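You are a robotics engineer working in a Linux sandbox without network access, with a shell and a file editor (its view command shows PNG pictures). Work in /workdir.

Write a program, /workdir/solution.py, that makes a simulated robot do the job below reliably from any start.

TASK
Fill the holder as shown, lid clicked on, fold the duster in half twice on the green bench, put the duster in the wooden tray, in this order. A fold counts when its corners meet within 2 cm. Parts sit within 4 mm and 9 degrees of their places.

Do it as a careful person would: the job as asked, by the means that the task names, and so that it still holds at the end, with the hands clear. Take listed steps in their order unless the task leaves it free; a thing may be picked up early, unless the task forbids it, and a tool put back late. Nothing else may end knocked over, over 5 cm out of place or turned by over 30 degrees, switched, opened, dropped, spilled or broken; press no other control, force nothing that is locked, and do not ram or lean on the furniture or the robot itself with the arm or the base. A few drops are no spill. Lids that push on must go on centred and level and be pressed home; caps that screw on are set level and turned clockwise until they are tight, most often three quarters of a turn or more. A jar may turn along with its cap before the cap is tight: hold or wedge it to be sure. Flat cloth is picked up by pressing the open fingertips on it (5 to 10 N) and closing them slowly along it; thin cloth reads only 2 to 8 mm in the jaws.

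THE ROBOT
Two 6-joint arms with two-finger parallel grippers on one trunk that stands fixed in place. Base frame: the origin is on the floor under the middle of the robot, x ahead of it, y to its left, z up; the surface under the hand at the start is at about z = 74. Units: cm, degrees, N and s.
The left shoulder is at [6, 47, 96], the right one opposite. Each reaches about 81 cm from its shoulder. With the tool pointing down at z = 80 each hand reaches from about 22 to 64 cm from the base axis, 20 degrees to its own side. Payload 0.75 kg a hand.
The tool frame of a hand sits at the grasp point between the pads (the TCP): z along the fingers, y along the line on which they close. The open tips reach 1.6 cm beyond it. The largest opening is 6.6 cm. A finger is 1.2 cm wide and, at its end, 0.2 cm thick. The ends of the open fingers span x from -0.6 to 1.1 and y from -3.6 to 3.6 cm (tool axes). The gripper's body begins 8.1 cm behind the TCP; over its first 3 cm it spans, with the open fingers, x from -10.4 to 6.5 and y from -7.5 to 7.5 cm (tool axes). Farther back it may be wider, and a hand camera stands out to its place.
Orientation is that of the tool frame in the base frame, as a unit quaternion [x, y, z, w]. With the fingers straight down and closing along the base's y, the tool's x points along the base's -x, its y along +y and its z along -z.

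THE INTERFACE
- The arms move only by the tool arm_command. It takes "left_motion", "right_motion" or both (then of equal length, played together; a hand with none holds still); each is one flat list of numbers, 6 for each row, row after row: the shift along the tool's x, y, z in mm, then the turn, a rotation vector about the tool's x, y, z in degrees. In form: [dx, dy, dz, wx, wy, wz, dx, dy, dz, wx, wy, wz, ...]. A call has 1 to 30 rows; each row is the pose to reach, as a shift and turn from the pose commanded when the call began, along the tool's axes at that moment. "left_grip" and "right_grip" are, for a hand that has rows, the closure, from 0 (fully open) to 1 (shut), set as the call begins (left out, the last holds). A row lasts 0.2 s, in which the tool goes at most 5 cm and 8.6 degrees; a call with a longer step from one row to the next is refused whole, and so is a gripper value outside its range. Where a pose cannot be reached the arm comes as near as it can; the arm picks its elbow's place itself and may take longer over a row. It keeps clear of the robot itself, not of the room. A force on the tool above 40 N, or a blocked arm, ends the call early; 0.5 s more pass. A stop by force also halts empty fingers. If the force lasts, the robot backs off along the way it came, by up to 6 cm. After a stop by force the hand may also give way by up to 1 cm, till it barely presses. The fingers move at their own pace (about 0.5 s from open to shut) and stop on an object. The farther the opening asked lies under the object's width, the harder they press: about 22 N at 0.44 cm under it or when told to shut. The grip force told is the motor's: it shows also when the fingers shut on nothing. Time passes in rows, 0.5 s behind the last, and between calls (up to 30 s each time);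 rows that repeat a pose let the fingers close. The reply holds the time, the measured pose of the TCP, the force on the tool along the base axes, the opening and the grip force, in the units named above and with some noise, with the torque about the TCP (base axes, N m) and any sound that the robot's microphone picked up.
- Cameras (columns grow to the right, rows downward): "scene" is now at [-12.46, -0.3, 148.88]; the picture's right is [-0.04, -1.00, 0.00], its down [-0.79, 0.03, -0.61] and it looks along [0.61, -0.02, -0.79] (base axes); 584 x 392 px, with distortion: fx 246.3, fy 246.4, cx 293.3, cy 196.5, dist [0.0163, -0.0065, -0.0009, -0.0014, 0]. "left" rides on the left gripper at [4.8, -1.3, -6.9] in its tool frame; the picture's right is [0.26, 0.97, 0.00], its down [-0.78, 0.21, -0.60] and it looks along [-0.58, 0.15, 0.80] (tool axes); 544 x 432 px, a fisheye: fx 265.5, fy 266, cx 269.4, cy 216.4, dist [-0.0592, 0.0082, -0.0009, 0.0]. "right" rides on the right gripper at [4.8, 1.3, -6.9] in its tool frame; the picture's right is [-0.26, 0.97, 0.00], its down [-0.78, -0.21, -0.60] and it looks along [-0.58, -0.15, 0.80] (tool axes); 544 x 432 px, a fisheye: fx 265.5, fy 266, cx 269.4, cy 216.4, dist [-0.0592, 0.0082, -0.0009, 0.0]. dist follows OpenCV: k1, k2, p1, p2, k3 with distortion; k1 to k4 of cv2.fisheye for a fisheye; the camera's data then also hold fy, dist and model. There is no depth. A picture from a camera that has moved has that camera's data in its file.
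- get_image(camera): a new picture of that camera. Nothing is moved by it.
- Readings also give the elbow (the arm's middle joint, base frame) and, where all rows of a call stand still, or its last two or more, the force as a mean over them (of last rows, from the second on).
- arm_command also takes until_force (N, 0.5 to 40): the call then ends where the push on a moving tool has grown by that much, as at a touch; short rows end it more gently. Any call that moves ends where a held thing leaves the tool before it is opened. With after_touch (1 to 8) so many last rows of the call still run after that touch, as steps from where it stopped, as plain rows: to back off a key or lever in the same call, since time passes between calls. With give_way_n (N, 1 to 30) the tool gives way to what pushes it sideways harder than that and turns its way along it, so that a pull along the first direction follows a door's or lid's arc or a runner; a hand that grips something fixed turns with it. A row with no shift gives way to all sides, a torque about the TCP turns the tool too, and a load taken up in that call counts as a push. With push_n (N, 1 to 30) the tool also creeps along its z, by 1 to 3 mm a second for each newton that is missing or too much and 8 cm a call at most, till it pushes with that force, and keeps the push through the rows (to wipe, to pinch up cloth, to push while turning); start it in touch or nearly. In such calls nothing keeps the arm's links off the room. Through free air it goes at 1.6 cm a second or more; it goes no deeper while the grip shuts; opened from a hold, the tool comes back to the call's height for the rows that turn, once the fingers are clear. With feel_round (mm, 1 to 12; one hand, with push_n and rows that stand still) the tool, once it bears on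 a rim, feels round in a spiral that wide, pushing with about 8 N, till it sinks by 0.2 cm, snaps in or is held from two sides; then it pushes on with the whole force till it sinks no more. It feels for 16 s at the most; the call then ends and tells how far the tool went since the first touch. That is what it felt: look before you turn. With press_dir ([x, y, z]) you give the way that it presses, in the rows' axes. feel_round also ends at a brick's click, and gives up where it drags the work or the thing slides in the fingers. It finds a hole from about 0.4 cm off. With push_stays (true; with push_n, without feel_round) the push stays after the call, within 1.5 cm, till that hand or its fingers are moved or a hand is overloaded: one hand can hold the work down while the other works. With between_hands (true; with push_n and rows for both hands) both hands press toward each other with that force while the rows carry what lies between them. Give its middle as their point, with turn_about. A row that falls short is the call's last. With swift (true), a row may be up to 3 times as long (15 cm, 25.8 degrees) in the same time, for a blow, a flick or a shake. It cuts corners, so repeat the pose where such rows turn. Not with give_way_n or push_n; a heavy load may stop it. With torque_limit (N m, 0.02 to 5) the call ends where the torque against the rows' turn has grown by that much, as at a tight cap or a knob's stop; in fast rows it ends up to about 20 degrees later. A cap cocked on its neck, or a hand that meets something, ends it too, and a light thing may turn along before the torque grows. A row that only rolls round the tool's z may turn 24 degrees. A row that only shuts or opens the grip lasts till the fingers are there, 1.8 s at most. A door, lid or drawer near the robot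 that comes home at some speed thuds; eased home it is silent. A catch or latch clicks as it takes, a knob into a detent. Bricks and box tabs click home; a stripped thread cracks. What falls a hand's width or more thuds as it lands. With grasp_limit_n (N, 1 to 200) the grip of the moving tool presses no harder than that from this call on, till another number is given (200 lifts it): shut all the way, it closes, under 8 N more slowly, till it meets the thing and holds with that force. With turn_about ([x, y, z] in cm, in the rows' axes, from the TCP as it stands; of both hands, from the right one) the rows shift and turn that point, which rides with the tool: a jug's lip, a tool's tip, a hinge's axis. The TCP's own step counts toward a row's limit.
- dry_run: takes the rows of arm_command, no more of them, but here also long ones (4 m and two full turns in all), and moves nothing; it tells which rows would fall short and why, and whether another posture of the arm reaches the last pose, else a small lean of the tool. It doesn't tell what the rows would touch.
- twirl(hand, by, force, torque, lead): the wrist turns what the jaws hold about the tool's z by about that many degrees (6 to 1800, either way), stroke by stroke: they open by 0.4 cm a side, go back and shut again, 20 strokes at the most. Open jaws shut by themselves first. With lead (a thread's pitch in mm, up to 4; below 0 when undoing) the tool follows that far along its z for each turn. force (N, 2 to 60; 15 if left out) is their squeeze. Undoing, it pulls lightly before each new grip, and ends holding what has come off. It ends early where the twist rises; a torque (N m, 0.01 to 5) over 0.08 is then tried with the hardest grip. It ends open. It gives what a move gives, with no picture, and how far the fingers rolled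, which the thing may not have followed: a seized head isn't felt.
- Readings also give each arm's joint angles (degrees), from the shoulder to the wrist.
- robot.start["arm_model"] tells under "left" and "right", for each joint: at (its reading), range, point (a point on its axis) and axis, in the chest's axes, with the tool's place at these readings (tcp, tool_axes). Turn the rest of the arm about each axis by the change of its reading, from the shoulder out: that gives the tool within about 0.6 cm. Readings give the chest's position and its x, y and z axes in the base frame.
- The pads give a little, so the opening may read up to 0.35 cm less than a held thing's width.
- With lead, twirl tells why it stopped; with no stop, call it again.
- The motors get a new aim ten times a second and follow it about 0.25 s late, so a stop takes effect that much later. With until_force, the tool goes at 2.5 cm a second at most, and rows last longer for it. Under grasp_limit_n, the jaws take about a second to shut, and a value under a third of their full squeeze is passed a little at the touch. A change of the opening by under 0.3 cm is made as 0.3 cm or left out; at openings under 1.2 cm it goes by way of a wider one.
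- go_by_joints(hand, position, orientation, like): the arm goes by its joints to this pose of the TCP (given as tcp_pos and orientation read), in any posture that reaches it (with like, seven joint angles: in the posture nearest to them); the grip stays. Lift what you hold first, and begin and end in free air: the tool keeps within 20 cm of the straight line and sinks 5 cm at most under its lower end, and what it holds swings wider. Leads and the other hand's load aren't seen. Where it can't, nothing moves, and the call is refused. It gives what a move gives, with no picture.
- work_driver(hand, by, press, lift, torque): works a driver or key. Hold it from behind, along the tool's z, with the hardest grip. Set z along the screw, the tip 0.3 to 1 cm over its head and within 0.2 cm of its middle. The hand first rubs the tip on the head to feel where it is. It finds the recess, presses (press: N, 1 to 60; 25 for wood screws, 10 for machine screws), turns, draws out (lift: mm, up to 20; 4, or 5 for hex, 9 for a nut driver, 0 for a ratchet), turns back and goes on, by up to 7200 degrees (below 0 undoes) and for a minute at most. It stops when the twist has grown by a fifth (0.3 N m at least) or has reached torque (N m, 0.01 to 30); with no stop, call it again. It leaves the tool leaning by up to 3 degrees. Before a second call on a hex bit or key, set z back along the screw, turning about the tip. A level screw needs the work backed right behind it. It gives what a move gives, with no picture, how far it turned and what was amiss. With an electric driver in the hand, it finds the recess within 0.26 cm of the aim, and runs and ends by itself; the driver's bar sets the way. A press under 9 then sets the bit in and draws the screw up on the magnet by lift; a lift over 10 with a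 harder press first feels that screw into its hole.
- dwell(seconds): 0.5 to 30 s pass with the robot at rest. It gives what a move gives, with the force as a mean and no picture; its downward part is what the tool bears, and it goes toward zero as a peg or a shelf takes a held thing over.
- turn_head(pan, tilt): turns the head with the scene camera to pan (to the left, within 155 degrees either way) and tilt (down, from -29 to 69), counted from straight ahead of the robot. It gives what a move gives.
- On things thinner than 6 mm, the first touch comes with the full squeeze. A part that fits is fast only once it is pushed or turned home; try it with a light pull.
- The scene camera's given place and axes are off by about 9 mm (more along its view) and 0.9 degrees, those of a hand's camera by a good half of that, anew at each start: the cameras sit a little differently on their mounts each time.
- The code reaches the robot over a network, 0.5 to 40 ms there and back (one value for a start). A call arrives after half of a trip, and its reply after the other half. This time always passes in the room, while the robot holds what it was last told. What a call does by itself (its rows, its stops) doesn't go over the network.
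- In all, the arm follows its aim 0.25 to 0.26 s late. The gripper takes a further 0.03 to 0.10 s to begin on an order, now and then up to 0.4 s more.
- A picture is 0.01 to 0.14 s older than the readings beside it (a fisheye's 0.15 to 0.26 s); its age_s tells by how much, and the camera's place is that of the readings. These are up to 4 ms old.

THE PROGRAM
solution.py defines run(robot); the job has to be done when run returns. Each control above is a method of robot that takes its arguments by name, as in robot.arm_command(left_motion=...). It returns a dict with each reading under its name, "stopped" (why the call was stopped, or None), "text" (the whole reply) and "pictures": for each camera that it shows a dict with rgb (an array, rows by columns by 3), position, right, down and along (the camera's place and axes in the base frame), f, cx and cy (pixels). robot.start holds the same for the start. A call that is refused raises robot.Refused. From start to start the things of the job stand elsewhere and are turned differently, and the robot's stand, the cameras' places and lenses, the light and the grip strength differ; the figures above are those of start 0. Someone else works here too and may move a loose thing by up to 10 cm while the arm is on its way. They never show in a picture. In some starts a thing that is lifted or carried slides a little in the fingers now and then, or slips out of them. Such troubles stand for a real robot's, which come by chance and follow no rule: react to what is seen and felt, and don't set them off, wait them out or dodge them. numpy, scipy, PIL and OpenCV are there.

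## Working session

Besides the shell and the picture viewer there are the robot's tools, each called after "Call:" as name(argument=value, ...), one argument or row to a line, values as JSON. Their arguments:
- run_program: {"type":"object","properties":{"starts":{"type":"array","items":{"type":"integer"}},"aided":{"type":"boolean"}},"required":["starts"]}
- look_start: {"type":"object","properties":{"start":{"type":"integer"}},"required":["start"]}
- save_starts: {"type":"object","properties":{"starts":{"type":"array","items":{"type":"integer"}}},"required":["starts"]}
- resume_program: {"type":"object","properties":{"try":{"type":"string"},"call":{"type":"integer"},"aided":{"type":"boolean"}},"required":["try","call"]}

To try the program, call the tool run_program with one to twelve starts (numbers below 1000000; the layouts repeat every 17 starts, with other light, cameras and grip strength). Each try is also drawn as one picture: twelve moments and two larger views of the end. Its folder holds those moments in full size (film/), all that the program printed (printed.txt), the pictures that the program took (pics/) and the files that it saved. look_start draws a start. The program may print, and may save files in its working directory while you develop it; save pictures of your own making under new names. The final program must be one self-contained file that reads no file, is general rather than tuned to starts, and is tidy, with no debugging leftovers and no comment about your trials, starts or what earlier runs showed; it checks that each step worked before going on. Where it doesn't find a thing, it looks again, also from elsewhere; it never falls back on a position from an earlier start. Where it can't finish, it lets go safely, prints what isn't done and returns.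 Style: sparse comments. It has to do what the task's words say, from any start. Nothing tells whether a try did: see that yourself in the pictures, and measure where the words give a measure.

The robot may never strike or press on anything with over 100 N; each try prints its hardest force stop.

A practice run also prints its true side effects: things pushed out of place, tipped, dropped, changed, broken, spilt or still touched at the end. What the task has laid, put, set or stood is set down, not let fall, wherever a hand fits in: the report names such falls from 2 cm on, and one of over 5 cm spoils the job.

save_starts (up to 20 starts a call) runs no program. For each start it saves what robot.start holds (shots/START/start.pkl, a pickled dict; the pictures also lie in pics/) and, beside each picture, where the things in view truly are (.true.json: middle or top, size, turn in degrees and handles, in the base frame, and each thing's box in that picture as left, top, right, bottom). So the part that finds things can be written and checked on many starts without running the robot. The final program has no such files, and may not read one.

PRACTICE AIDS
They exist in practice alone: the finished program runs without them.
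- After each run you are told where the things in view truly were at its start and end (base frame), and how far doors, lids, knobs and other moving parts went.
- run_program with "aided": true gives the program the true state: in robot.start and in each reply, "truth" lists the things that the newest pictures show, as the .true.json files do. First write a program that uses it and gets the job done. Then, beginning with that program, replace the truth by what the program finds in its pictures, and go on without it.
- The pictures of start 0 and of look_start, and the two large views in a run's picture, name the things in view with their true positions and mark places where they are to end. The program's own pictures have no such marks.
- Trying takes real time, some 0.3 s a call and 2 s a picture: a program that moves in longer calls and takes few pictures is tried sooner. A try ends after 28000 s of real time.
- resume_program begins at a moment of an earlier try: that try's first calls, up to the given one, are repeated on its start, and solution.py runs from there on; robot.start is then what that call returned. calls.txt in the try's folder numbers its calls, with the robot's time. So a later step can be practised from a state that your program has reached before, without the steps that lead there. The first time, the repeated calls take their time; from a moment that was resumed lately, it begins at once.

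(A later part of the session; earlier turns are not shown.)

```bash
cd /workdir; cat src/core.py src/vision.py
```

```text
"""Fills the polish holder, folds the duster twice and lays it in the tray (cm, degrees, N)."""
import itertools
from contextlib import suppress
from functools import cache

import cv2
import numpy as np
from scipy.ndimage import maximum_filter1d
from scipy.spatial import cKDTree
from scipy.spatial.transform import Rotation

BENCH = 74.0
AHEAD, LEFT, UP = np.eye(3)
OPEN = 6.6
TIP = 1.65


class Trouble(Exception):
    """A step that could not be done."""


class Setback(Trouble):
    """A step that went wrong and is worth another try."""


class NoWay(Setback):
    """A move that the arm can't make; nothing has been moved."""


# ---------------------------------------------------------------- geometry

def turn(vector):
    return cv2.Rodrigues(np.radians(np.asarray(vector, float)))[0]


def turn_of(matrix):
    return Rotation.from_matrix(matrix).as_rotvec(degrees=True)


def unit(v):
    v = np.asarray(v, float)
    return v / (np.linalg.norm(v, axis=-1, keepdims=True) + 1e-12)


def heading(v):
    return float(np.degrees(np.arctan2(v[1], v[0])))


def wrap(angle, period=360.0):
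    return (angle + period / 2) % period - period / 2


class Pose:
    def __init__(self, p=(0, 0, 0), R=None):
        self.p = np.array(p, float)
        self.R = np.eye(3) if R is None else np.array(R, float)

    def __matmul__(self, other):
        return Pose(self(other.p), self.R @ other.R)

    def __call__(self, points):
        return np.asarray(points, float) @ self.R.T + self.p

    def inverse(self):
        return Pose(-self.R.T @ self.p, self.R.T)

    def shifted(self, shift):
        return Pose(self.p + shift, self.R)

    def at_height(self, z):
        return Pose([self.p[0], self.p[1], z], self.R)

    def nudged(self, x):
        return Pose(self.p + x[:3], turn(x[3:6]) @ self.R)

    def toward(self, other, share):
        spin = turn_of(other.R @ self.R.T)
        return Pose(self.p + share * (other.p - self.p), turn(share * spin) @ self.R)

    def gap(self, other):
        return np.linalg.norm(other.p - self.p), np.linalg.norm(turn_of(other.R @ self.R.T))


def standing(x, y, yaw=0.0, z=BENCH):
    return Pose([x, y, z], turn([0, 0, yaw]))


def downward(yaw=0.0, lean=0.0):
    """Tool axes with the fingers down, the camera facing yaw and the tips swung that way by lean."""
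    return turn([0, 0, yaw]) @ turn([0, -lean, 0]) @ np.diag([-1.0, 1.0, -1.0])


def line(a, b, step=3.0):
    far, spin = a.gap(b)
    n = int(max(1, np.ceil(far / step), np.ceil(spin / 5.5)))
    return [a.toward(b, (i + 1) / n) for i in range(n)]


# ---------------------------------------------------------------- arms

JOINTS = [0, 1, 3, 4, 5, 6]
DEAD_BAND = np.array([0.27, 0.63, 0.38, 0.04, 0.04, 0.28])
SAG = np.array([0.0, -0.27, 0.0, 0.0, 0.0, 0.0])


class Arm:
    """Kinematics of one arm, with the joint and camera offsets that calibration finds."""

    def __init__(self, start, side):
        model = start["arm_model"][side]
        chest = Pose(start["chest position"], np.array(start["chest axes"]).T)
        self.side = side
        self.zero = np.array(model["at"])[JOINTS]
        self.limits = np.array(model["range"])[JOINTS]
        self.points = chest(np.array(model["point"])[JOINTS])
        self.axes = unit(np.array(model["axis"])[JOINTS] @ chest.R.T)
        tool_axes = Rotation.from_matrix(np.array(model["tool_axes"]).T).as_matrix()
        self.tool = chest @ Pose(model["tcp"], tool_axes)
        self.shoulder = self.points[1]
        self.wrist = self.tool.inverse()(self.points[4])
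        self.span = np.linalg.norm(np.diff(self.points[[1, 2, 4]], axis=0), axis=1).sum()
        self.offsets = np.zeros(6)
        self.lag = np.zeros(6)
        self.read(start)
        self.mount = self.forward(self.q).inverse() @ camera_pose(start["pictures"][side])
        self.eye = self.mount

    def read(self, reply):
        side = self.side
        told = Pose(reply[side + "_tcp_pos"], Rotation.from_quat(reply[side + "_orientation"]).as_matrix())
        self.q = self.solve(told, np.array(reply[side + "_joint angles"])[JOINTS])[0]
        self.width, self.squeeze = reply[side + "_width"], reply[side + "_gripper_force"]
        self.force = np.array(reply.get(side + "_mean force", reply[side + "_wrist_force"]))

    def chain(self, q):
        frame, axes, points = Pose(), [], []
        for axis, point, angle in zip(self.axes, self.points, q - self.zero):
            axes.append(frame.R @ axis)
            points.append(frame(point))
            R = turn(axis * angle)
            frame = frame @ Pose(point - R @ point, R)
        return frame @ self.tool, np.array(axes), np.array(points)

    def forward(self, q):
        return self.chain(q)[0]

    def solve(self, goal, q):
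        q = np.array(q, float)
        for _ in range(40):
            pose, axes, points = self.chain(q)
            J = np.c_[np.cross(axes, pose.p - points), 10 * axes].T
            error = np.r_[goal.p - pose.p, 10 * np.radians(turn_of(goal.R @ pose.R.T))]
            if np.abs(error).max() < 2e-3:
                return q, True
            step = np.degrees(np.linalg.solve(J.T @ J + 0.02 * np.eye(6), J.T @ error))
            q += step * min(1.0, 20.0 / np.abs(step).max())
        return q, False

    @property
    def pose(self):
        return self.forward(self.q + self.offsets)

    def posture(self, pose, seed=None, easy=False):
        """Joint readings that put the tool at pose, or None; easy leaves room for corrections."""
        if not self.spans([pose], 0.0):
            return None
        if seed is None:
            waist = heading(pose.p - self.shoulder) - heading(self.tool.p - self.shoulder)
            seed = np.array([self.zero[0] + waist * self.axes[0][2], 25, 85, 0, 70, 0.0])
            seed[5] = wrap(turn_of(self.forward(seed).R.T @ pose.R)[2] * (self.axes[5] @ self.tool.R[:, 2]))
        q, found = self.solve(pose, seed + self.offsets)
        q = q - self.offsets
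        spare = np.array([8, 4, 8, 12, 12, 12]) if easy else 1.5
        inside = (q > self.limits[:, 0] + spare).all() and (q < self.limits[:, 1] - spare).all()
        return q if found and inside and q[2] > (26 if easy else 9) and q[4] > (18 if easy else 8) else None

    def spans(self, poses, spare=0.75):
        return all(np.linalg.norm(pose(self.wrist) - self.shoulder) < self.span - spare for pose in poses)

    def keeps_to(self, poses):
        """Whether the arm can go through the poses without changing its posture."""
        q = None
        for pose in poses:
            q = self.posture(pose, q)
            if q is None or np.abs(q - self.limits.mean(1))[-1] > np.ptp(self.limits[-1]) / 2 - 10:
                return False
        return True

    def joint_path(self, poses, q=None):
        path, q = [], self.q if q is None else q
        for pose in poses:
            q = self.posture(pose, q)
            if q is None:
                raise NoWay(f"the {self.side} hand can't reach {pose.p.round(1)}")
            path.append(q)
        return path

    def rows(self, path, settle):
        """Rows that lead each joint by its dead band, so that the tool itself follows the path."""
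        last, lead, aims = self.q, np.zeros(6), []
        for q in path:
            lead = np.where(np.abs(q - last) > 0.02, np.sign(q - last) * DEAD_BAND, lead)
            aims.append(q + lead)
            last = q
        if settle:
            aims += [aims[-1], aims[-1], last]
        return self.aiming(aims)

    def aiming(self, aims):
        base = self.forward(self.q + self.lag + SAG).inverse()
        steps = [base @ self.forward(aim + SAG) for aim in aims]
        self.aim = aims[-1]
        return [float(v) for s in steps for v in np.r_[10 * s.p, turn_of(s.R)]]


def camera_pose(picture):
    axes = np.array([picture["right"], picture["down"], picture["along"]]).T
    return Pose(picture["position"], Rotation.from_matrix(axes).as_matrix())


class Rig:
    def __init__(self, robot):
        self.robot = robot
        self.left, self.right = Arm(robot.start, "left"), Arm(robot.start, "right")
        self.arms = (self.left, self.right)
        self.heard = ""

    def call(self, control, **arguments):
        try:
            reply = getattr(self.robot, control)(**arguments)
        except self.robot.Refused as refusal:
            raise Trouble(f"{control} was refused: {refusal}")
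        for arm in self.arms:
            arm.read(reply)
        self.heard += str(reply.get("heard") or "")
        return reply

    def play(self, paths, settle=True, pressing=False, **options):
        """Runs joint paths of equal length; pressing keeps what the arms fell short as their lag."""
        count = len(next(iter(paths.values())))
        for first in range(0, count, 26):
            final = first + 26 >= count
            motions = {arm.side + "_motion": arm.rows(path[first:first + 26], settle and final)
                       for arm, path in paths.items()}
            before = {arm: arm.q for arm in paths}
            reply = self.call("arm_command", **motions, **options)
            for arm, path in paths.items():
                if reply["stopped"]:
                    arm.lag = np.clip(arm.q - before[arm], -DEAD_BAND, DEAD_BAND)
                elif pressing or not (settle and final):
                    arm.lag = arm.aim - arm.q
                else:
                    arm.lag = np.clip(0.4 * (arm.aim - arm.q), -0.2, 0.2)
            if reply["stopped"]:
                break
        return reply

    def aim(self, arm, aims):
        """Gives the motors these angles as they are, to press with."""
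        reply = self.call("arm_command", **{arm.side + "_motion": arm.aiming(aims)})
        arm.lag = np.zeros(6) if reply["stopped"] else arm.aim - arm.q
        return reply

    def follow(self, arm, poses, step=3.0, **options):
        path, last = [], arm.pose
        for pose in poses:
            path += line(last, pose, step)
            last = pose
        return self.play({arm: arm.joint_path(path)}, **options)

    def together(self, goals, step=1.5, **options):
        """Moves the hands through their lists of poses in step with each other."""
        paths = {arm: [arm.pose] for arm in goals}
        for poses in zip(*goals.values()):
            n = max(len(line(path[-1], pose, step)) for path, pose in zip(paths.values(), poses))
            for path, pose in zip(paths.values(), poses):
                path += [path[-1].toward(pose, (i + 1) / n) for i in range(n)]
        return self.play({arm: arm.joint_path(path[1:]) for arm, path in paths.items()}, **options)

    def go(self, arm, *poses, within=None, **options):
        before = arm.force
        reply = self.follow(arm, poses, **options)
        for _ in range(4 if within else 0):
            far, spin = arm.pose.gap(poses[-1])
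            if reply["stopped"] or far + spin / 8 < within or np.linalg.norm(arm.force - before) > 8:
                break
            reply = self.follow(arm, poses[-1:])
        return reply

    def grip(self, arms, width, **options):
        for arm in [arms] if isinstance(arms, Arm) else arms:
            options.update({arm.side + "_motion": [0.0] * 6, arm.side + "_grip": float(np.clip(1 - width / OPEN, 0, 1))})
        return self.call("arm_command", **options)

    def push(self, arm, force, rows, **options):
        """Bears straight down with that force while the rows stand still."""
        down = [float(v) for v in -UP @ arm.pose.R]
        reply = self.call("arm_command", **{arm.side + "_motion": [0.0] * 6 * rows}, push_n=force, press_dir=down, **options)
        arm.lag = np.zeros(6)
        return reply


# ---------------------------------------------------------------- pictures

# Ranges of log(red/green), log(green/blue) and log(green), each counted from the bench's own colour.
COLOURS = {
    "green": ((-0.2, 0.07), (-0.12, 0.12), (-0.8, 0.5)),
    "yellow": ((0.12, 0.5), (0.27, 3.0), (-0.3, 2.0)),
    "sheen": ((0.2, 0.3), (0.25, 0.5), (0.2, 2.0)),
    "wax": ((0.18, 0.4), (0.13, 0.8), (0.0, 2.0)),
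    "red": ((0.4, 3.0), (-0.25, 0.08), (-2.0, 0.6)),
    "walnut": ((0.22, 0.5), (-0.08, 0.1), (-0.65, 0.2)),
    "russet": ((0.45, 0.65), (-0.05, 0.12), (-1.0, -0.1)),
    "umber": ((0.2, 0.6), (-0.1, 0.22), (-3.0, -0.6)),
    "amber": ((0.45, 1.0), (0.22, 1.5), (-1.3, 0.2)),
    "cream": ((0.11, 0.32), (-0.03, 0.26), (-0.4, 2.0)),
    "straw": ((0.18, 0.4), (0.2, 0.48), (-0.6, 2.0)),
    "beech": ((0.3, 0.56), (0.1, 0.32), (-1.1, 0.7)),
    "black": ((0.0, 0.26), (-0.22, 0.12), (-3.0, -0.85)),
    "grey": ((0.04, 0.2), (-0.26, -0.08), (-1.3, 0.3)),
    "steel": ((0.08, 0.3), (-0.22, 0.02), (-0.8, 2.0)),
    "paper": ((0.06, 0.32), (-0.3, -0.03), (0.25, 2.0)),
}

# The finger on the +y side with the jaws shut: corners of its sections, from the tip to the carriage.
FINGER = [((-0.19, 0.78), (0.0, 0.23), TIP), ((-1.45, 1.5), (0.33, 1.85), -1.8), ((-2.15, 1.9), (0.52, 2.55), -3.75),
          ((-2.5, 2.75), (0.6, 2.7), -4.7), ((-2.6, 2.9), (0.6, 2.7), -5.3), ((-2.1, 2.2), (0.6, 2.7), -6.6)]
FINGER_LINES = [((-0.19, -0.01, TIP), (-1.8, 0.43, -2.8), (0, 1, 0)),
                ((0.77, 0.23, TIP), (1.68, 2.11, -2.8), (-0.5, -1, 0)),
                ((-0.15, -0.01, TIP), (0.8, -0.01, TIP), (0, 0, -1))]


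def sample(image, pixels, how=cv2.INTER_LINEAR):
    flat = np.asarray(pixels, np.float32).reshape(-1, 2)
    grid = np.zeros((len(flat) // 512 + 1, 512, 2), np.float32)
    grid.reshape(-1, 2)[:len(flat)] = flat
    values = cv2.remap(image, grid, None, how).reshape(-1, *image.shape[2:])
    return values[:len(flat)].reshape(pixels.shape[:-1] + image.shape[2:])


class View:
    """One picture, with its lens, its colours and the pixels that the hand leaves free."""

    def __init__(self, picture, arm=None):
        self.lens = picture
        self.told = self.pose = camera_pose(picture)
        self.arm = arm
        rgb = np.ascontiguousarray(picture["rgb"], np.uint8)
        lab = cv2.cvtColor(rgb.astype(np.float32) / 255, cv2.COLOR_RGB2LAB)
        self.lab = cv2.GaussianBlur(lab * np.float32([1.5, 1.5, 1.5]), (0, 0), 0.6)
        logs = np.log(cv2.GaussianBlur(rgb.astype(np.float32), (0, 0), 0.7) + 12)
        self.tones = np.dstack([logs[..., 0] - logs[..., 1], logs[..., 1] - logs[..., 2], logs[..., 1]])
        self.maps = {}
        self.lit = np.ones(rgb.shape[:2], np.uint8)
        if arm:
            self.width, self.q = arm.width, arm.q
            rows, columns = np.indices(self.lit.shape)
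            radius = np.hypot(columns - picture["cx"], rows - picture["cy"])
            rim = np.percentile(radius[rgb.max(2) > 45], 99.5)
            self.lit = (radius < rim).astype(np.uint8)
        self.free = self.lit
        self.refresh()
        self.tones -= self.bench_tone()
        self.ground, self.murky = self.likeness("green"), 0

    def refresh(self):
        if not self.arm:
            return
        self.tool = self.arm.forward(self.q + self.arm.offsets)
< truncated lines 370-554 >
...r().contour(eye)]
        for r0, z0, dr, dz, length, index in self.bands:
            cosine = (r0 + dr * (eye[2] - z0) / (dz + 1e-9)) / np.hypot(*eye[:2])
            if abs(cosine) > 0.92 or length < 0.6:
                continue
            s = np.arange(0.2, length - 0.1, 0.3)[:, None]
            for angle in np.arctan2(eye[1], eye[0]) + np.array([-1, 1]) * np.arccos(cosine):
                out = np.array([np.cos(angle), np.sin(angle), 0])
                normal, along = dz * out - dr * UP, dr * out + dz * UP
                rest = np.tile(np.r_[along, -normal, normal, index], (len(s), 1))
                rows.append(np.c_[r0 * out + z0 * UP + s * along, rest])
        return np.vstack(rows)

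    def depth_outside(self, points):
        z = points[..., 2]
        across = np.hypot(points[..., 0], points[..., 1]) - np.interp(z, self.levels, self.radii)
        along = np.abs(z - self.height / 2) - self.height / 2
        return np.hypot(np.maximum(across, 0), np.maximum(along, 0)) + np.minimum(np.maximum(across, along), 0)


class Eased(Body):
    """A square block with rounded edges, given by their centre lines; only its outline is sharp enough to fit."""

    symmetry = 90

    def add_rounds(self, points, tangent, faces, colours):
        for yaw in range(0, 360, 90):
            R = turn([0, 0, yaw])
            self.add_edge(np.array(points) @ R.T, R @ tangent, R @ faces[0], R @ faces[1], colours)

    def contour(self, eye):
        rows = self.edges
        ray = unit(eye - rows[:, :3])
        outline = (ray * rows[:, 6:9]).sum(1) * (ray * rows[:, 9:12]).sum(1) < 0
        rows, out = rows[outline], unit(np.cross(rows[:, 3:6], ray))[outline]
        out *= np.sign((out * (rows[:, 6:9] + rows[:, 9:12])).sum(1))[:, None]
        points = rows[:, :3] - self.depth_outside(rows[:, :3])[:, None] * out
        return np.c_[points, rows[:, 3:6], -out, out, rows[:, 12]]


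class Stick(Eased):
    half, radius, height = (0.8, 0.8), 0.8, 6.2

    def __init__(self, name, colours):
        super().__init__(name)
        self.add_rounds([[0.62, 0.62, z] for z in np.arange(0.4, 5.9, 0.25)], UP, (AHEAD, LEFT), colours)
        for z, face in ((0.18, -UP), (6.02, UP)):
            self.add_rounds([[0.62, y, z] for y in np.linspace(-0.5, 0.5, 7)], LEFT, (AHEAD, face), colours)
        side = np.array([[0.8, y, z] for y in (-0.35, 0.35) for z in np.arange(0.6, 6, 1.0)])
        for yaw in range(0, 360, 90):
            self.add_skin(side @ turn([0, 0, yaw]).T, turn([0, 0, yaw]) @ AHEAD, colours)
        self.add_skin(0.45 * ring(4)[0] + self.height * UP, UP, colours)
        self.finish()


class Holder(Body):
    """The block's +y end has the tin's socket; its +x side is the far one in the leaflet."""

    symmetry, half, height = 360, (4.0, 11.5), 2.38
    sockets = {"tin": (0, 7.6, 2.7), "bottle": (0, 0.8, 1.9), "brush": (0, -4.6, 1.5),
               "pale stick": (-2.1, -9.4, 0.9), "dark stick": (2.1, -9.4, 0.9)}

    def __init__(self):
        super().__init__("holder")
        self.add_block(*self.half, self.height, "walnut", None, 0.4)
        top = np.mgrid[-3.3:3.4:1.1, -10.8:10.9:1.2, self.height:self.height + 1].reshape(3, -1).T
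        for name, (x, y, r) in self.sockets.items():
            centre = np.array([x, y, self.height])
            if "stick" in name:
                self.add_border(centre + r * 2 ** 0.5 * ring(4)[0], UP, "walnut", 0.25, -1)
            else:
                out, along = ring(int(12 + 14 * r))
                self.add_edge(centre + r * out, along, out, UP, "walnut")
            self.add_skin(centre + 0.5 * r * ring(10)[0], UP, "umber walnut" if r > 2 else "umber")
            top = top[np.linalg.norm(top - centre, axis=1) > r + 0.4]
        self.add_skin(top, UP, "walnut")
        self.finish()
        self.halo = halo(4.9, 12.4, self.height)


class Tray(Eased):
    half, height, floor = (12.5, 12.5), 3.0, 0.5
    channels = (0.0, 1.3, 0.0)

    def __init__(self):
        super().__init__("tray")
        for x, z, face in ((12.22, 2.7, UP), (11.93, 0.54, -UP)):
            self.add_rounds([[x, y, z] for y in np.linspace(-10.5, 10.5, 31)], LEFT, (AHEAD, face), "beech walnut umber")
        self.add_skin(np.mgrid[-11.5:11.6:2.3, -11.5:11.6:2.3, 2.5:3].reshape(3, -1).T, UP, "beech umber walnut")
        self.finish()
        self.halo = halo(14.0, 14.0, 1.5)


class Leaflet(Body):
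    """An A3 card that leans back; its frame lies in the middle of its foot."""

    slope, height = np.array([0.451, 0.0, 0.892]), 26.6

    def __init__(self):
        super().__init__("leaflet")
        normal, side = np.array([-0.892, 0.0, 0.451]), np.array([0.0, 1.0, 0.0])
        corners = [21 * side, -21 * side, 29.7 * self.slope - 21 * side, 29.7 * self.slope + 21 * side]
        self.add_border(corners, normal, "paper", 1.0)
        self.add_skin(np.array([s * self.slope + y * side for s in (1, 2, 9, 16, 28) for y in range(-20, 21, 2)]), normal, "paper")
        self.finish()
        self.halo = np.array([[-1.5, y, 0] for y in range(-20, 21, 2)] + [[x, y, 0] for x in range(0, 12) for y in (-23, 23)])

    def depth_outside(self, points):
        x, y, z = np.moveaxis(points, -1, 0)
        return np.max([0.451 * z - 0.892 * x, np.abs(y) - 21, z - self.height], 0)


def halo(half_x, half_y, z):
    """Points just outside a block, where the bench is expected to show."""
    xs, ys = np.arange(-half_x, half_x, 1.0), np.arange(-half_y, half_y, 1.0)
    return np.array([[s * x, s * half_y, z] for x in xs for s in (-1, 1)] + [[s * half_x, s * y, z] for y in ys for s in (-1, 1)])


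class Fingers(Body):
    """The outline of both fingers, in the tool frame."""

    def __init__(self, width):
        super().__init__("fingers")
        for side in (-1, 1):
            for a, b, inward in FINGER_LINES:
                a, b = (np.array([x, side * (y + width / 2), z]) for x, y, z in (a, b))
                n = int(5 * np.linalg.norm(b - a))
                points = a + np.outer((np.arange(n) + 1) / (n + 1), b - a)
                self.add_edge(points, unit(b - a), np.multiply(inward, (1, side, 1)), UP, "black grey")
        self.edges = np.vstack(self.edge_rows)

    def contour(self, eye):
        return self.edges


def make_parts():
    return [
        Turned("tin", [(0, 0, "steel"), (2.6, 0, None), (2.6, 1.27, "red beech"), (2.6, 2.9, None), (2.6, 4.05, None),
                       (2.35, 4.2, "wax"), (0, 4.2, None)]),
        Turned("lid", [(0, -0.05, "red walnut"), (2.85, -0.05, "red"), (2.85, 1.04, None), (2.75, 1.2, "red walnut"), (0, 1.2, None)]),
        Turned("bottle", [(1.8, 0.15, "umber black amber"), (1.8, 1.95, "cream"), (1.8, 5.22, "amber"),
                          (1.8, 6.0, "amber"), (0.85, 7.5, None), (1.02, 7.8, "black"), (1.02, 9.35, None),
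                          (1.0, 9.4, "grey black"), (0, 9.4, None)]),
        Turned("brush", [(1.38, 0.2, "beech umber"), (1.4, 2.35, "beech umber"), (0.84, 5.05, "beech umber"),
                         (1.11, 6.58, None), (1.11, 8.22, "cream straw"), (1.39, 11.2, "cream"), (0, 11.2, None)]),
        Stick("dark stick", "umber walnut russet"),
        Stick("pale stick", "straw cream"),
    ]


# ---------------------------------------------------------------- finding and fitting

def appearance(body, R, places, views, others=()):
    """For each place: how well the body shows there, turned by R (1 at best), and how much of it is in view."""
    points, normals, index = body.skin[:, :3] @ R.T, body.skin[:, 3:6] @ R.T, body.skin[:, 6]
    gains, weights = np.zeros(len(places)), np.zeros(len(places))
    for view in views:
        free = view.free & (1 - covered(view, others)) & (1 - view.murky)
        ray = unit(view.pose.p - places - points.mean(0))
        facing = np.maximum(ray @ normals.T - 0.1, 0)
        pixels = view.project(places[:, None] + points)
        weight = facing * sample(free, pixels, cv2.INTER_NEAREST) / (facing.sum(1)[:, None] + 1e-6)
        fit = np.zeros(weight.shape)
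        for i, colours in enumerate(body.colours):
            fit[:, index == i] = sample(view.likeness(colours) * (1 - view.ground), pixels[:, index == i])
        share = weight.sum(1)
        pixels = view.project(places[:, None] + body.surround(R, ray))
        around = sample(free, pixels, cv2.INTER_NEAREST)
        clutter = (around * (1 - sample(view.ground, pixels))).sum(1)
        gains += (weight * (2 * fit - 1)).sum(1) - 0.7 * share * (clutter + 0.5) / (around.sum(1) + 1)
        weights += share
    return gains / (weights + 0.15 * len(views) ** 0.5), weights


def shows_rim(lid, views):
    """Whether a dark wall shows inside the lid's outline, as it does when it lies on its back."""
    rays, rises = lid.pose(ring(24)[0][:, None] * np.arange(1.7, 2.95, 0.08)[:, None] + lid.height * UP), [0.0]
    for view in views:
        pixels = view.project(rays)
        pixels = pixels[view.sees(pixels).all(1)]
        reds = sample(view.tones, pixels) @ (1, 0, 1)
        rises += list(((reds[:, 4:] - reds[:, :-4]) * sample(view.likeness("red"), pixels[:, 4:])).max(1))
    print("  rim", np.percentile(rises, 85))
    return np.percentile(rises, 85) > 0.17


def silhouette(view, points):
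    return cv2.fillConvexPoly(np.zeros_like(view.free), cv2.convexHull(view.project(points).astype(np.int32)), 1)


def covered(view, bodies):
    mask = np.zeros_like(view.free)
    for body in bodies:
        mask |= silhouette(view, body.pose(np.r_[body.skin[:, :3], body.edges[:, :3]]))
    return mask


def search(body, views, xs, ys, turns, z=BENCH, others=()):
    """The best score and pose of the body on a grid of places, for any of the rotations given."""
    places = np.array([[x, y, z] for x in xs for y in ys])
    best = (-np.inf, None)
    for R in turns:
        scores = appearance(body, R, places, views, others)[0]
        if scores.max() > best[0]:
            best = (scores.max(), Pose(places[scores.argmax()], R))
    return best


def spun(body, pose, yaw):
    """The pose turned about the upright through the body's middle."""
    middle = body.height / 2 * UP
    R = turn([0, 0, yaw]) @ pose.R
    return Pose(pose(middle) - R @ middle, R)


def search_near(body, views, pose, reach, step, yaws=(0,), others=()):
    offsets = np.arange(-reach, reach + step / 2, step)
    found = [search(body, views, p.p[0] + offsets, p.p[1] + offsets, [p.R], p.p[2], others)
             for p in (spun(body, pose, yaw) for yaw in yaws)]
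    return max(found, key=lambda pair: pair[0])


def best_fit(fits):
    return max(fits, key=lambda fit: fit.merit)


def match_edges(body, pose, view, reach, others):
    """Pairs the body's visible edge points with the picture's edges within reach pixels."""
    rows = body.contour(pose.inverse()(view.pose.p))
    points = pose(rows[:, :3])
    pixels = view.project(points)
    own = isinstance(body, Fingers)
    keep = sample(view.lit if own else view.free, pixels, cv2.INTER_NEAREST) > 0
    for other in others:
        keep[keep] = ~other.hides(points[keep], view.pose.p)
    if isinstance(body, Turned):
        before, body.pose = body.pose, pose
        keep[keep] = ~body.hides(points[keep], view.pose.p)
        body.pose = before
    rows, points, pixels = rows[keep], points[keep], pixels[keep]
    along = unit(view.project(points + 0.01 * rows[:, 3:6] @ pose.R.T) - pixels)
    across = np.c_[-along[:, 1], along[:, 0]]
    across *= np.sign((across * (view.project(points + 0.01 * rows[:, 6:9] @ pose.R.T) - pixels)).sum(1))[:, None]
    steps = np.arange(-reach - 1.0, reach + 1.1, 0.5)
    track = pixels[:, None] + across[:, None] * steps[:, None]
    profile = sum(sample(view.lab, track + k * along[:, None]) for k in (-1.2, 0, 1.2)) / 3
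    slope = np.linalg.norm((profile[:, 2:] - profile[:, :-2]) * body.channels, axis=2)
    steps, track = steps[1:-1], track[:, 1:-1]
    fit = np.zeros(slope.shape)
    for i, colours in enumerate(body.colours):
        mine = rows[:, 12] == i
        fit[mine] = sample(view.likeness(colours), track[mine] + 2 * across[mine, None])
    peak = np.zeros(slope.shape, bool)
    peak[:, 1:-1] = (slope[:, 1:-1] >= slope[:, :-2]) & (slope[:, 1:-1] > slope[:, 2:])
    peak &= sample(view.lit if own else view.free, track, cv2.INTER_NEAREST) > 0
    merit = peak * (slope > 3) * np.sqrt(slope) * (0.25 + fit) * np.exp(-0.5 * (steps / reach) ** 2)
    n, i = np.arange(len(rows)), np.clip(merit.argmax(1), 1, len(steps) - 2)
    a, b, c = slope[n, i - 1], slope[n, i], slope[n, i + 1]
    found = merit[n, i] > 0
    offset = steps[i] + 0.25 * (a - c) / np.minimum(a - 2 * b + c, -1e-6)
    weight = np.minimum(b / 10, 1) * (0.3 + 0.7 * fit[n, i])
    return rows[found, :3], (pixels + across * offset[:, None])[found], across[found], weight[found], len(rows)


class Fit:
    """A body's pose fitted to the edges in views; spread is how far it may stray (cm and degrees)."""

    def __init__(self, body, views, guess, spread, reaches=(6, 4, 2.5, 2), others=(), pivot=(0, 0, 0), start=None):
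        stiffness = np.diag(1 / np.square(spread))
        pose = start or guess
        nearest = min(np.linalg.norm(pose(body.edges[:, :3].mean(0)) - view.pose.p) for view in views)
        zoom = 1.0 if isinstance(body, Fingers) else np.clip(14 / nearest, 1.0, 1.6)
        for reach in zoom * np.array(reaches):
            matches = [match_edges(body, pose, view, reach, others) for view in views]
            for _ in range(4):
                J, misses, weights = self.equations(pose, pivot, views, matches)
                scale = max(0.5, reach / 4)
                weights = weights / (1 + (misses / scale) ** 2) / (2.5 * scale) ** 2
                self.information = J.T @ (J * weights[:, None])
                strayed = np.r_[pose(pivot) - guess(pivot), turn_of(pose.R @ guess.R.T)]
                x = -np.linalg.solve(self.information + stiffness, J.T @ (weights * misses) + stiffness @ strayed)
                R = turn(x[3:]) @ pose.R
                pose = Pose(pose(pivot) + x[:3] - R @ pivot, R)
        self.pose = pose
        self.expected = sum(match[4] for match in matches)
        self.support = (np.abs(misses) < zoom).sum() / max(self.expected, 25)
        self.merit = (1 / (1 + (2 * misses / zoom) ** 2)).sum() / max(self.expected, 25)
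        self.doubt = np.sqrt(np.diag(np.linalg.inv(self.information + stiffness)))

    @staticmethod
    def equations(pose, pivot, views, matches):
        blocks = []
        for view, (local, pixels, across, weight, _) in zip(views, matches):
            points = pose(local)
            now = view.project(points)
            slope = np.column_stack([((view.project(points + 1e-3 * e) - now) * across).sum(1) / 1e-3 for e in np.eye(3)])
            spin = np.radians(np.cross(points - pose(pivot), slope))
            blocks.append(np.c_[slope, spin, ((now - pixels) * across).sum(1), weight])
        table = np.vstack(blocks)
        return table[:, :6], table[:, 6], table[:, 7]
```

```bash
cd /workdir; sed -n 68,256p src/vision.py; cat src/survey.py
```

```text
            return
        self.tool = self.arm.forward(self.q + self.arm.offsets)
        self.pose = self.tool @ self.arm.eye
        hidden = np.zeros_like(self.lit)
        for side in (-1, 1):
            rings = [np.array([[x, side * (y + self.width / 2), z] for x in xs for y in ys]) for xs, ys, z in FINGER]
            for a, b in zip(rings, rings[1:]):
                for s in np.arange(4) / 4:
                    piece = np.r_[a + s * (b - a), a + (s + 0.25) * (b - a)]
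                    cv2.fillConvexPoly(hidden, cv2.convexHull(self.project(self.tool(piece)).astype(np.int32)), 1)
        self.free = self.lit & (1 - cv2.dilate(hidden, np.ones((7, 7), np.uint8)))

    def bench_tone(self):
        spots = np.mgrid[25:95:0.7, -65:65:0.7, BENCH:BENCH + 1].reshape(3, -1).T
        pixels = self.project(spots)
        tones = sample(self.tones, pixels[self.sees(pixels)])
        if len(tones) < 50:
            tones = self.tones[self.free > 0]
        unlike = tones[:, 0] + np.maximum(0, np.abs(tones[:, 1] - 0.17) - 0.15) + np.maximum(0, 4.2 - tones[:, 2])
        tone = np.median(tones[unlike <= np.percentile(unlike, 12)], 0)
        for _ in range(4):
            near = (np.abs(tones - tone) < (0.07, 0.07, 0.5)).all(1)
            tone = np.median(tones[near], 0) if near.any() else tone
        return tone

    def discount(self, holder):
        """Lets the holder's top count as bare ground, and leaves its dark sides and sockets out of the reckoning."""
        edges = holder.edges[:, :3]
        top = silhouette(self, holder.pose(edges))
        for x, y, r in holder.sockets.values():
            top &= 1 - silhouette(self, holder.pose((r + 0.3) * ring(16)[0] + (x, y, holder.height)))
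        if (top & self.free).sum() > 200:
            unlike = (self.tones - np.median(self.tones[top & self.free > 0], 0)) / np.float32([0.08, 0.1, 0.35])
            self.ground = np.where(top, np.exp(-(unlike ** 2).sum(2)), self.likeness("green"))
            self.murky = silhouette(self, holder.pose(np.r_[edges, edges * (1.05, 1.02, 0)])) & (1 - top)

    def project(self, points):
        x, y, z = np.moveaxis((points - self.pose.p) @ self.pose.R, -1, 0)
        k = self.lens["dist"]
        if self.lens["model"] == "fisheye":
            radius = np.hypot(x, y) + 1e-9
            angle = np.minimum(np.arctan2(radius, z), 1.8)
            a2 = angle * angle
            gain = angle * (1 + a2 * (k[0] + a2 * (k[1] + a2 * (k[2] + a2 * k[3])))) / radius
            x, y = x * gain, y * gain
        else:
            z = np.maximum(z, 0.5 * np.hypot(x, y))
            x, y = x / z, y / z
            r2 = x * x + y * y
            gain = 1 + r2 * (k[0] + r2 * k[1])
            x, y = (x * gain + 2 * k[2] * x * y + k[3] * (r2 + 2 * x * x),
                    y * gain + 2 * k[3] * x * y + k[2] * (r2 + 2 * y * y))
        return np.stack([x * self.lens["f"] + self.lens["cx"], y * self.lens["fy"] + self.lens["cy"]], -1)

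    def on_plane(self, points, z):
        """Where the lines of sight through the points meet the level z."""
        rays = points - self.pose.p
        return self.pose.p + rays * (z - self.pose.p[2]) / rays[..., 2:]

    def sees(self, pixels):
        return sample(self.free, pixels, cv2.INTER_NEAREST) > 0

    def likeness(self, colours):
        """How well each pixel fits one of the colours named, from 0 to 1."""
        if colours not in self.maps:
            fits = []
            for name in colours.split():
                low, high = np.float32(COLOURS[name]).T
                beyond = np.maximum(0, np.maximum(low - self.tones, self.tones - high)) / np.float32([0.045, 0.05, 0.15])
                fits.append(np.exp(-(beyond ** 2).sum(2)))
            self.maps[colours] = np.max(fits, 0)
        return self.maps[colours]


# ---------------------------------------------------------------- shapes

class Body:
    """A rigid thing. Its surface is given as points, its edges as points with the face beside them."""

    symmetry = halo = last_seen = None
    channels = (1.0, 1.0, 1.0)

    def __init__(self, name):
        self.name = name
        self.pose = None
        self.skin_rows, self.edge_rows, self.colours = [], [], []

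    def colour_index(self, colours):
        if colours not in self.colours:
            self.colours.append(colours)
        return self.colours.index(colours)

    def add_skin(self, points, normals, colours):
        index = np.full(len(points), self.colour_index(colours))
        self.skin_rows.append(np.c_[points, np.broadcast_to(normals, points.shape), index])

    def add_edge(self, points, tangents, inward, normals, colours):
        vectors = [np.broadcast_to(v, points.shape) for v in (tangents, inward, normals)]
        self.edge_rows.append(np.column_stack([points, *vectors, np.full(len(points), self.colour_index(colours))]))

    def add_border(self, corners, normal, colours, spacing, sign=1):
        """Straight edges round a face, or with sign -1 round a hole in it."""
        corners = np.array(corners, float)
        for a, b in zip(corners, np.roll(corners, -1, 0)):
            n = max(2, int(np.linalg.norm(b - a) / spacing))
            inward = unit(np.cross(normal, b - a))
            inward *= sign * np.sign(inward @ (corners.mean(0) - a))
            self.add_edge(a + np.outer((np.arange(n) + 1) / (n + 1), b - a), unit(b - a), inward, normal, colours)

    def add_block(self, half_x, half_y, height, top, sides, spacing):
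        foot = np.array([[half_x, half_y, 0], [-half_x, half_y, 0], [-half_x, -half_y, 0], [half_x, -half_y, 0]])
        self.add_border(foot + height * UP, UP, top, spacing)
        for a, b in zip(foot, np.roll(foot, -1, 0)) if sides else ():
            self.add_border([a, b, b + height * UP, a + height * UP], unit(a + b), sides, spacing)

    def finish(self):
        self.skin, self.edges = np.vstack(self.skin_rows), np.vstack(self.edge_rows)

    def contour(self, eye):
        """The edges seen from eye, in the body's own frame."""
        facing = (unit(eye - self.edges[:, :3]) * self.edges[:, 9:12]).sum(1)
        return self.edges[facing > 0.12]

    def surround(self, R, rays):
        """Points just outside the outline, where the bench is expected to show."""
        if self.halo is not None:
            return self.halo @ R.T
        axis = R[:, 2]
        across = unit(np.cross(axis, rays))[:, None]
        ahead = unit(np.cross(rays, across[:, 0]))[:, None]
        levels = np.linspace(0, self.height, 5)[:, None] * axis
        wide = 1.2 * self.radius + 0.5
        long = wide * np.abs(rays @ axis)[:, None, None] + 0.5
        return np.concatenate([levels + wide * across, levels - wide * across,
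                               levels[-1] + long * ahead, levels[0] - long * ahead], 1)

    def depth_outside(self, points):
        """Roughly how far points in the body's own frame lie outside it."""
        across = np.abs(points[..., :2]) - self.half
        along = np.abs(points[..., 2] - self.height / 2) - self.height / 2
        beyond = np.concatenate([across, along[..., None]], -1)
        return np.linalg.norm(np.maximum(beyond, 0), axis=-1) + np.minimum(beyond.max(-1), 0)

    def solid(self):
        """Points all through the body."""
        r = self.radius
        points = np.mgrid[-r:r:7j, -r:r:7j, 0:self.height:9j].reshape(3, -1).T
        return points[self.depth_outside(points) < 0.25]

    def hides(self, points, eye):
        rays = points[:, None] + unit(eye - points)[:, None] * (0.2 + 16 * np.linspace(0, 1, 36)[:, None] ** 1.6)
        return (self.depth_outside(self.pose.inverse()(rays)) < -0.04).any(1)


def ring(n):
    angles = (np.arange(n) + 0.5) * 2 * np.pi / n
    out = np.c_[np.cos(angles), np.sin(angles), np.zeros(n)]
    return out, np.cross(UP, out)


class Turned(Body):
    """A round thing, from its profile: rows of radius, height and the colours up to the next row."""

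    def __init__(self, name, profile):
        super().__init__(name)
        self.radii, self.levels = np.array([row[:2] for row in profile if row[0]], float).T
        self.radius, self.height = self.radii.max(), self.levels.max()
        self.bands = []
        for i, (r0, z0, colours) in enumerate(profile[:-1]):
            if not colours:
                continue
            r1, z1 = profile[i + 1][:2]
            length = np.hypot(r1 - r0, z1 - z0)
            dr, dz = (r1 - r0) / length, (z1 - z0) / length
            self.bands.append((r0, z0, dr, dz, length, self.colour_index(colours)))
            for r, z, sign, neighbour in ((r0, z0, 1, profile[i - 1]), (r1, z1, -1, profile[i + 1])):
                if r > 0 and neighbour[2] != colours:
                    out, along = ring(int(12 + 14 * r))
                    self.add_edge(r * out + z * UP, along, sign * (dr * out + dz * UP), dz * out - dr * UP, colours)
            n = int(np.ceil(length / 1.0))
            for s in (np.arange(n) + 0.5) * length / n:
                out = ring(int(4 + 4 * (r0 + s * dr)))[0]
                self.add_skin((r0 + s * dr) * out + (z0 + s * dz) * UP, dz * out - dr * UP, colours)
        self.finish()

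    def contour(self, eye):
        rows = [super().contour(eye)]
        for r0, z0, dr, dz, length, index in self.bands:
            cosine = (r0 + dr * (eye[2] - z0) / (dz + 1e-9)) / np.hypot(*eye[:2])


# ---------------------------------------------------------------- calibration

def find_eye(view):
    """Sets where the hand camera really sits, from the outline of the open fingers."""
    arm, fingers = view.arm, Fingers(view.width)
    tool = view.pose @ arm.mount.inverse()
    fits = [Fit(fingers, [view], tool.shifted(tool.R @ (x, y, z)), [0.6] * 3 + [0.3] * 3, (25, 15, 8, 4, 2, 2), pivot=arm.mount.p)
            for x in (-0.6, 0.6) for y in (-0.3, 0.3) for z in (-0.9, 0, 0.9)]
    best = max(fits, key=lambda fit: fit.support)
    best = Fit(fingers, [view], tool, [0.5] * 3 + [0.3] * 3, (2, 2), pivot=arm.mount.p, start=best.pose)
    if best.support > 0.6:
        arm.eye = best.pose.inverse() @ view.pose
    view.refresh()
    return best.support > 0.6


class Sighting:
    """A landmark's pose as one view shows it, with the weight that this deserves."""

    def __init__(self, view, body, fit):
        self.view, self.body = view, body
        self.axes = view.pose.R
        self.camera = fit.pose.inverse() @ view.pose
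        self.seen = fit.pose
        play = np.square([0.12] * 3 + [0.15] * 3 if view.arm else [0.03] * 6)
        self.whiten = np.linalg.cholesky(np.linalg.inv(np.linalg.inv(fit.information + 1e-3 * np.eye(6)) + np.diag(play))).T

    def misfit(self, camera, landmark):
        shown, told = self.seen @ self.camera, self.seen @ landmark.inverse() @ camera
        return self.whiten @ np.r_[told.p - shown.p, turn_of(told.R @ shown.R.T)]


class Survey:
    """Finds the joint offsets and camera errors that make all sightings of the landmarks agree."""

    def __init__(self, arms):
        self.arms = arms
        self.sightings = []
        self.eyes = {arm: arm.eye for arm in arms}
        self.x = np.zeros(12 * len(arms) + 6)
        self.spread = np.r_[np.tile([3, 1.5, 1.5, 4, 2, 4] + [0.1] * 3 + [0.2] * 3, len(arms)), [1.0] * 3 + [0.8] * 3]

    def head_pose(self, view, x=None):
        x = self.x if x is None else x
        return view.told @ Pose().nudged(x[-6:])

    def sight(self, view, body, others=(), rough=False):
        """Adds a sighting of a landmark; with rough, the view may be off by several degrees."""
        guesses = [body.pose]
        if rough:
            found = search_near(body, [view], body.pose, 6, 1.0, range(-12, 13, 4), others)[1]
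            guesses = [search_near(body, [view], found, 1, 0.33, (-2, 0, 2), others)[1]]
        spread = [1.5] * 3 + [4.0] * 3 if view.arm else [1.0] * 6
        fits = [Fit(body, [view], guess, spread, reaches, others, guess.inverse()(view.pose.p))
                for guess in guesses for reaches in ((12, 8, 6, 4, 2.5, 2), (5, 4, 3, 2.5, 2))]
        fit = max(fits, key=lambda fit: fit.support)
        if fit.support < 0.55 or fit.expected < 60:
            return None
        self.sightings.append(Sighting(view, body, fit))
        return fit

    def solve(self):
        bodies = list({sighting.body.name: sighting.body for sighting in self.sightings}.values())
        count = len(self.x)

        def unpack(x):
            hands = {arm: (x[12 * i:12 * i + 6], self.eyes[arm].nudged(x[12 * i + 6:12 * i + 12]))
                     for i, arm in enumerate(self.arms)}
            return hands, {body: standing(*row) for body, row in zip(bodies, x[count:].reshape(-1, 3))}

        def misfits(x):
            hands, places = unpack(x)
            rows = [x[:count] / self.spread]
            for sighting in self.sightings:
                view = sighting.view
                if view.arm:
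                    offsets, eye = hands[view.arm]
                    camera = view.arm.forward(view.q + offsets) @ eye
                else:
                    camera = self.head_pose(view, x[:count])
                rows.append(sighting.misfit(camera, places[sighting.body]))
            return np.concatenate(rows)

        x = np.r_[self.x, np.ravel([[*body.pose.p[:2], heading(body.pose.R[:, 0])] for body in bodies])]
        for scale in (30, 8, 3, 3):
            now = misfits(x)
            J = np.array([(misfits(x + 1e-3 * e) - now) / 1e-3 for e in np.eye(len(x))]).T
            step = np.zeros(len(x))
            for _ in range(6):
                self.sizes = np.linalg.norm((now + J @ step)[count:].reshape(-1, 6), axis=1)
                weights = np.r_[np.ones(count), np.repeat(1 / (1 + (self.sizes / scale) ** 2), 6)]
                step = -np.linalg.solve(J.T @ (J * weights[:, None]), J.T @ (weights * now))
            x = x + step
        self.x = x[:count]
        hands, places = unpack(x)
        for arm in self.arms:
            arm.offsets, arm.eye = hands[arm]
        for body in bodies:
            body.pose = places[body]
```

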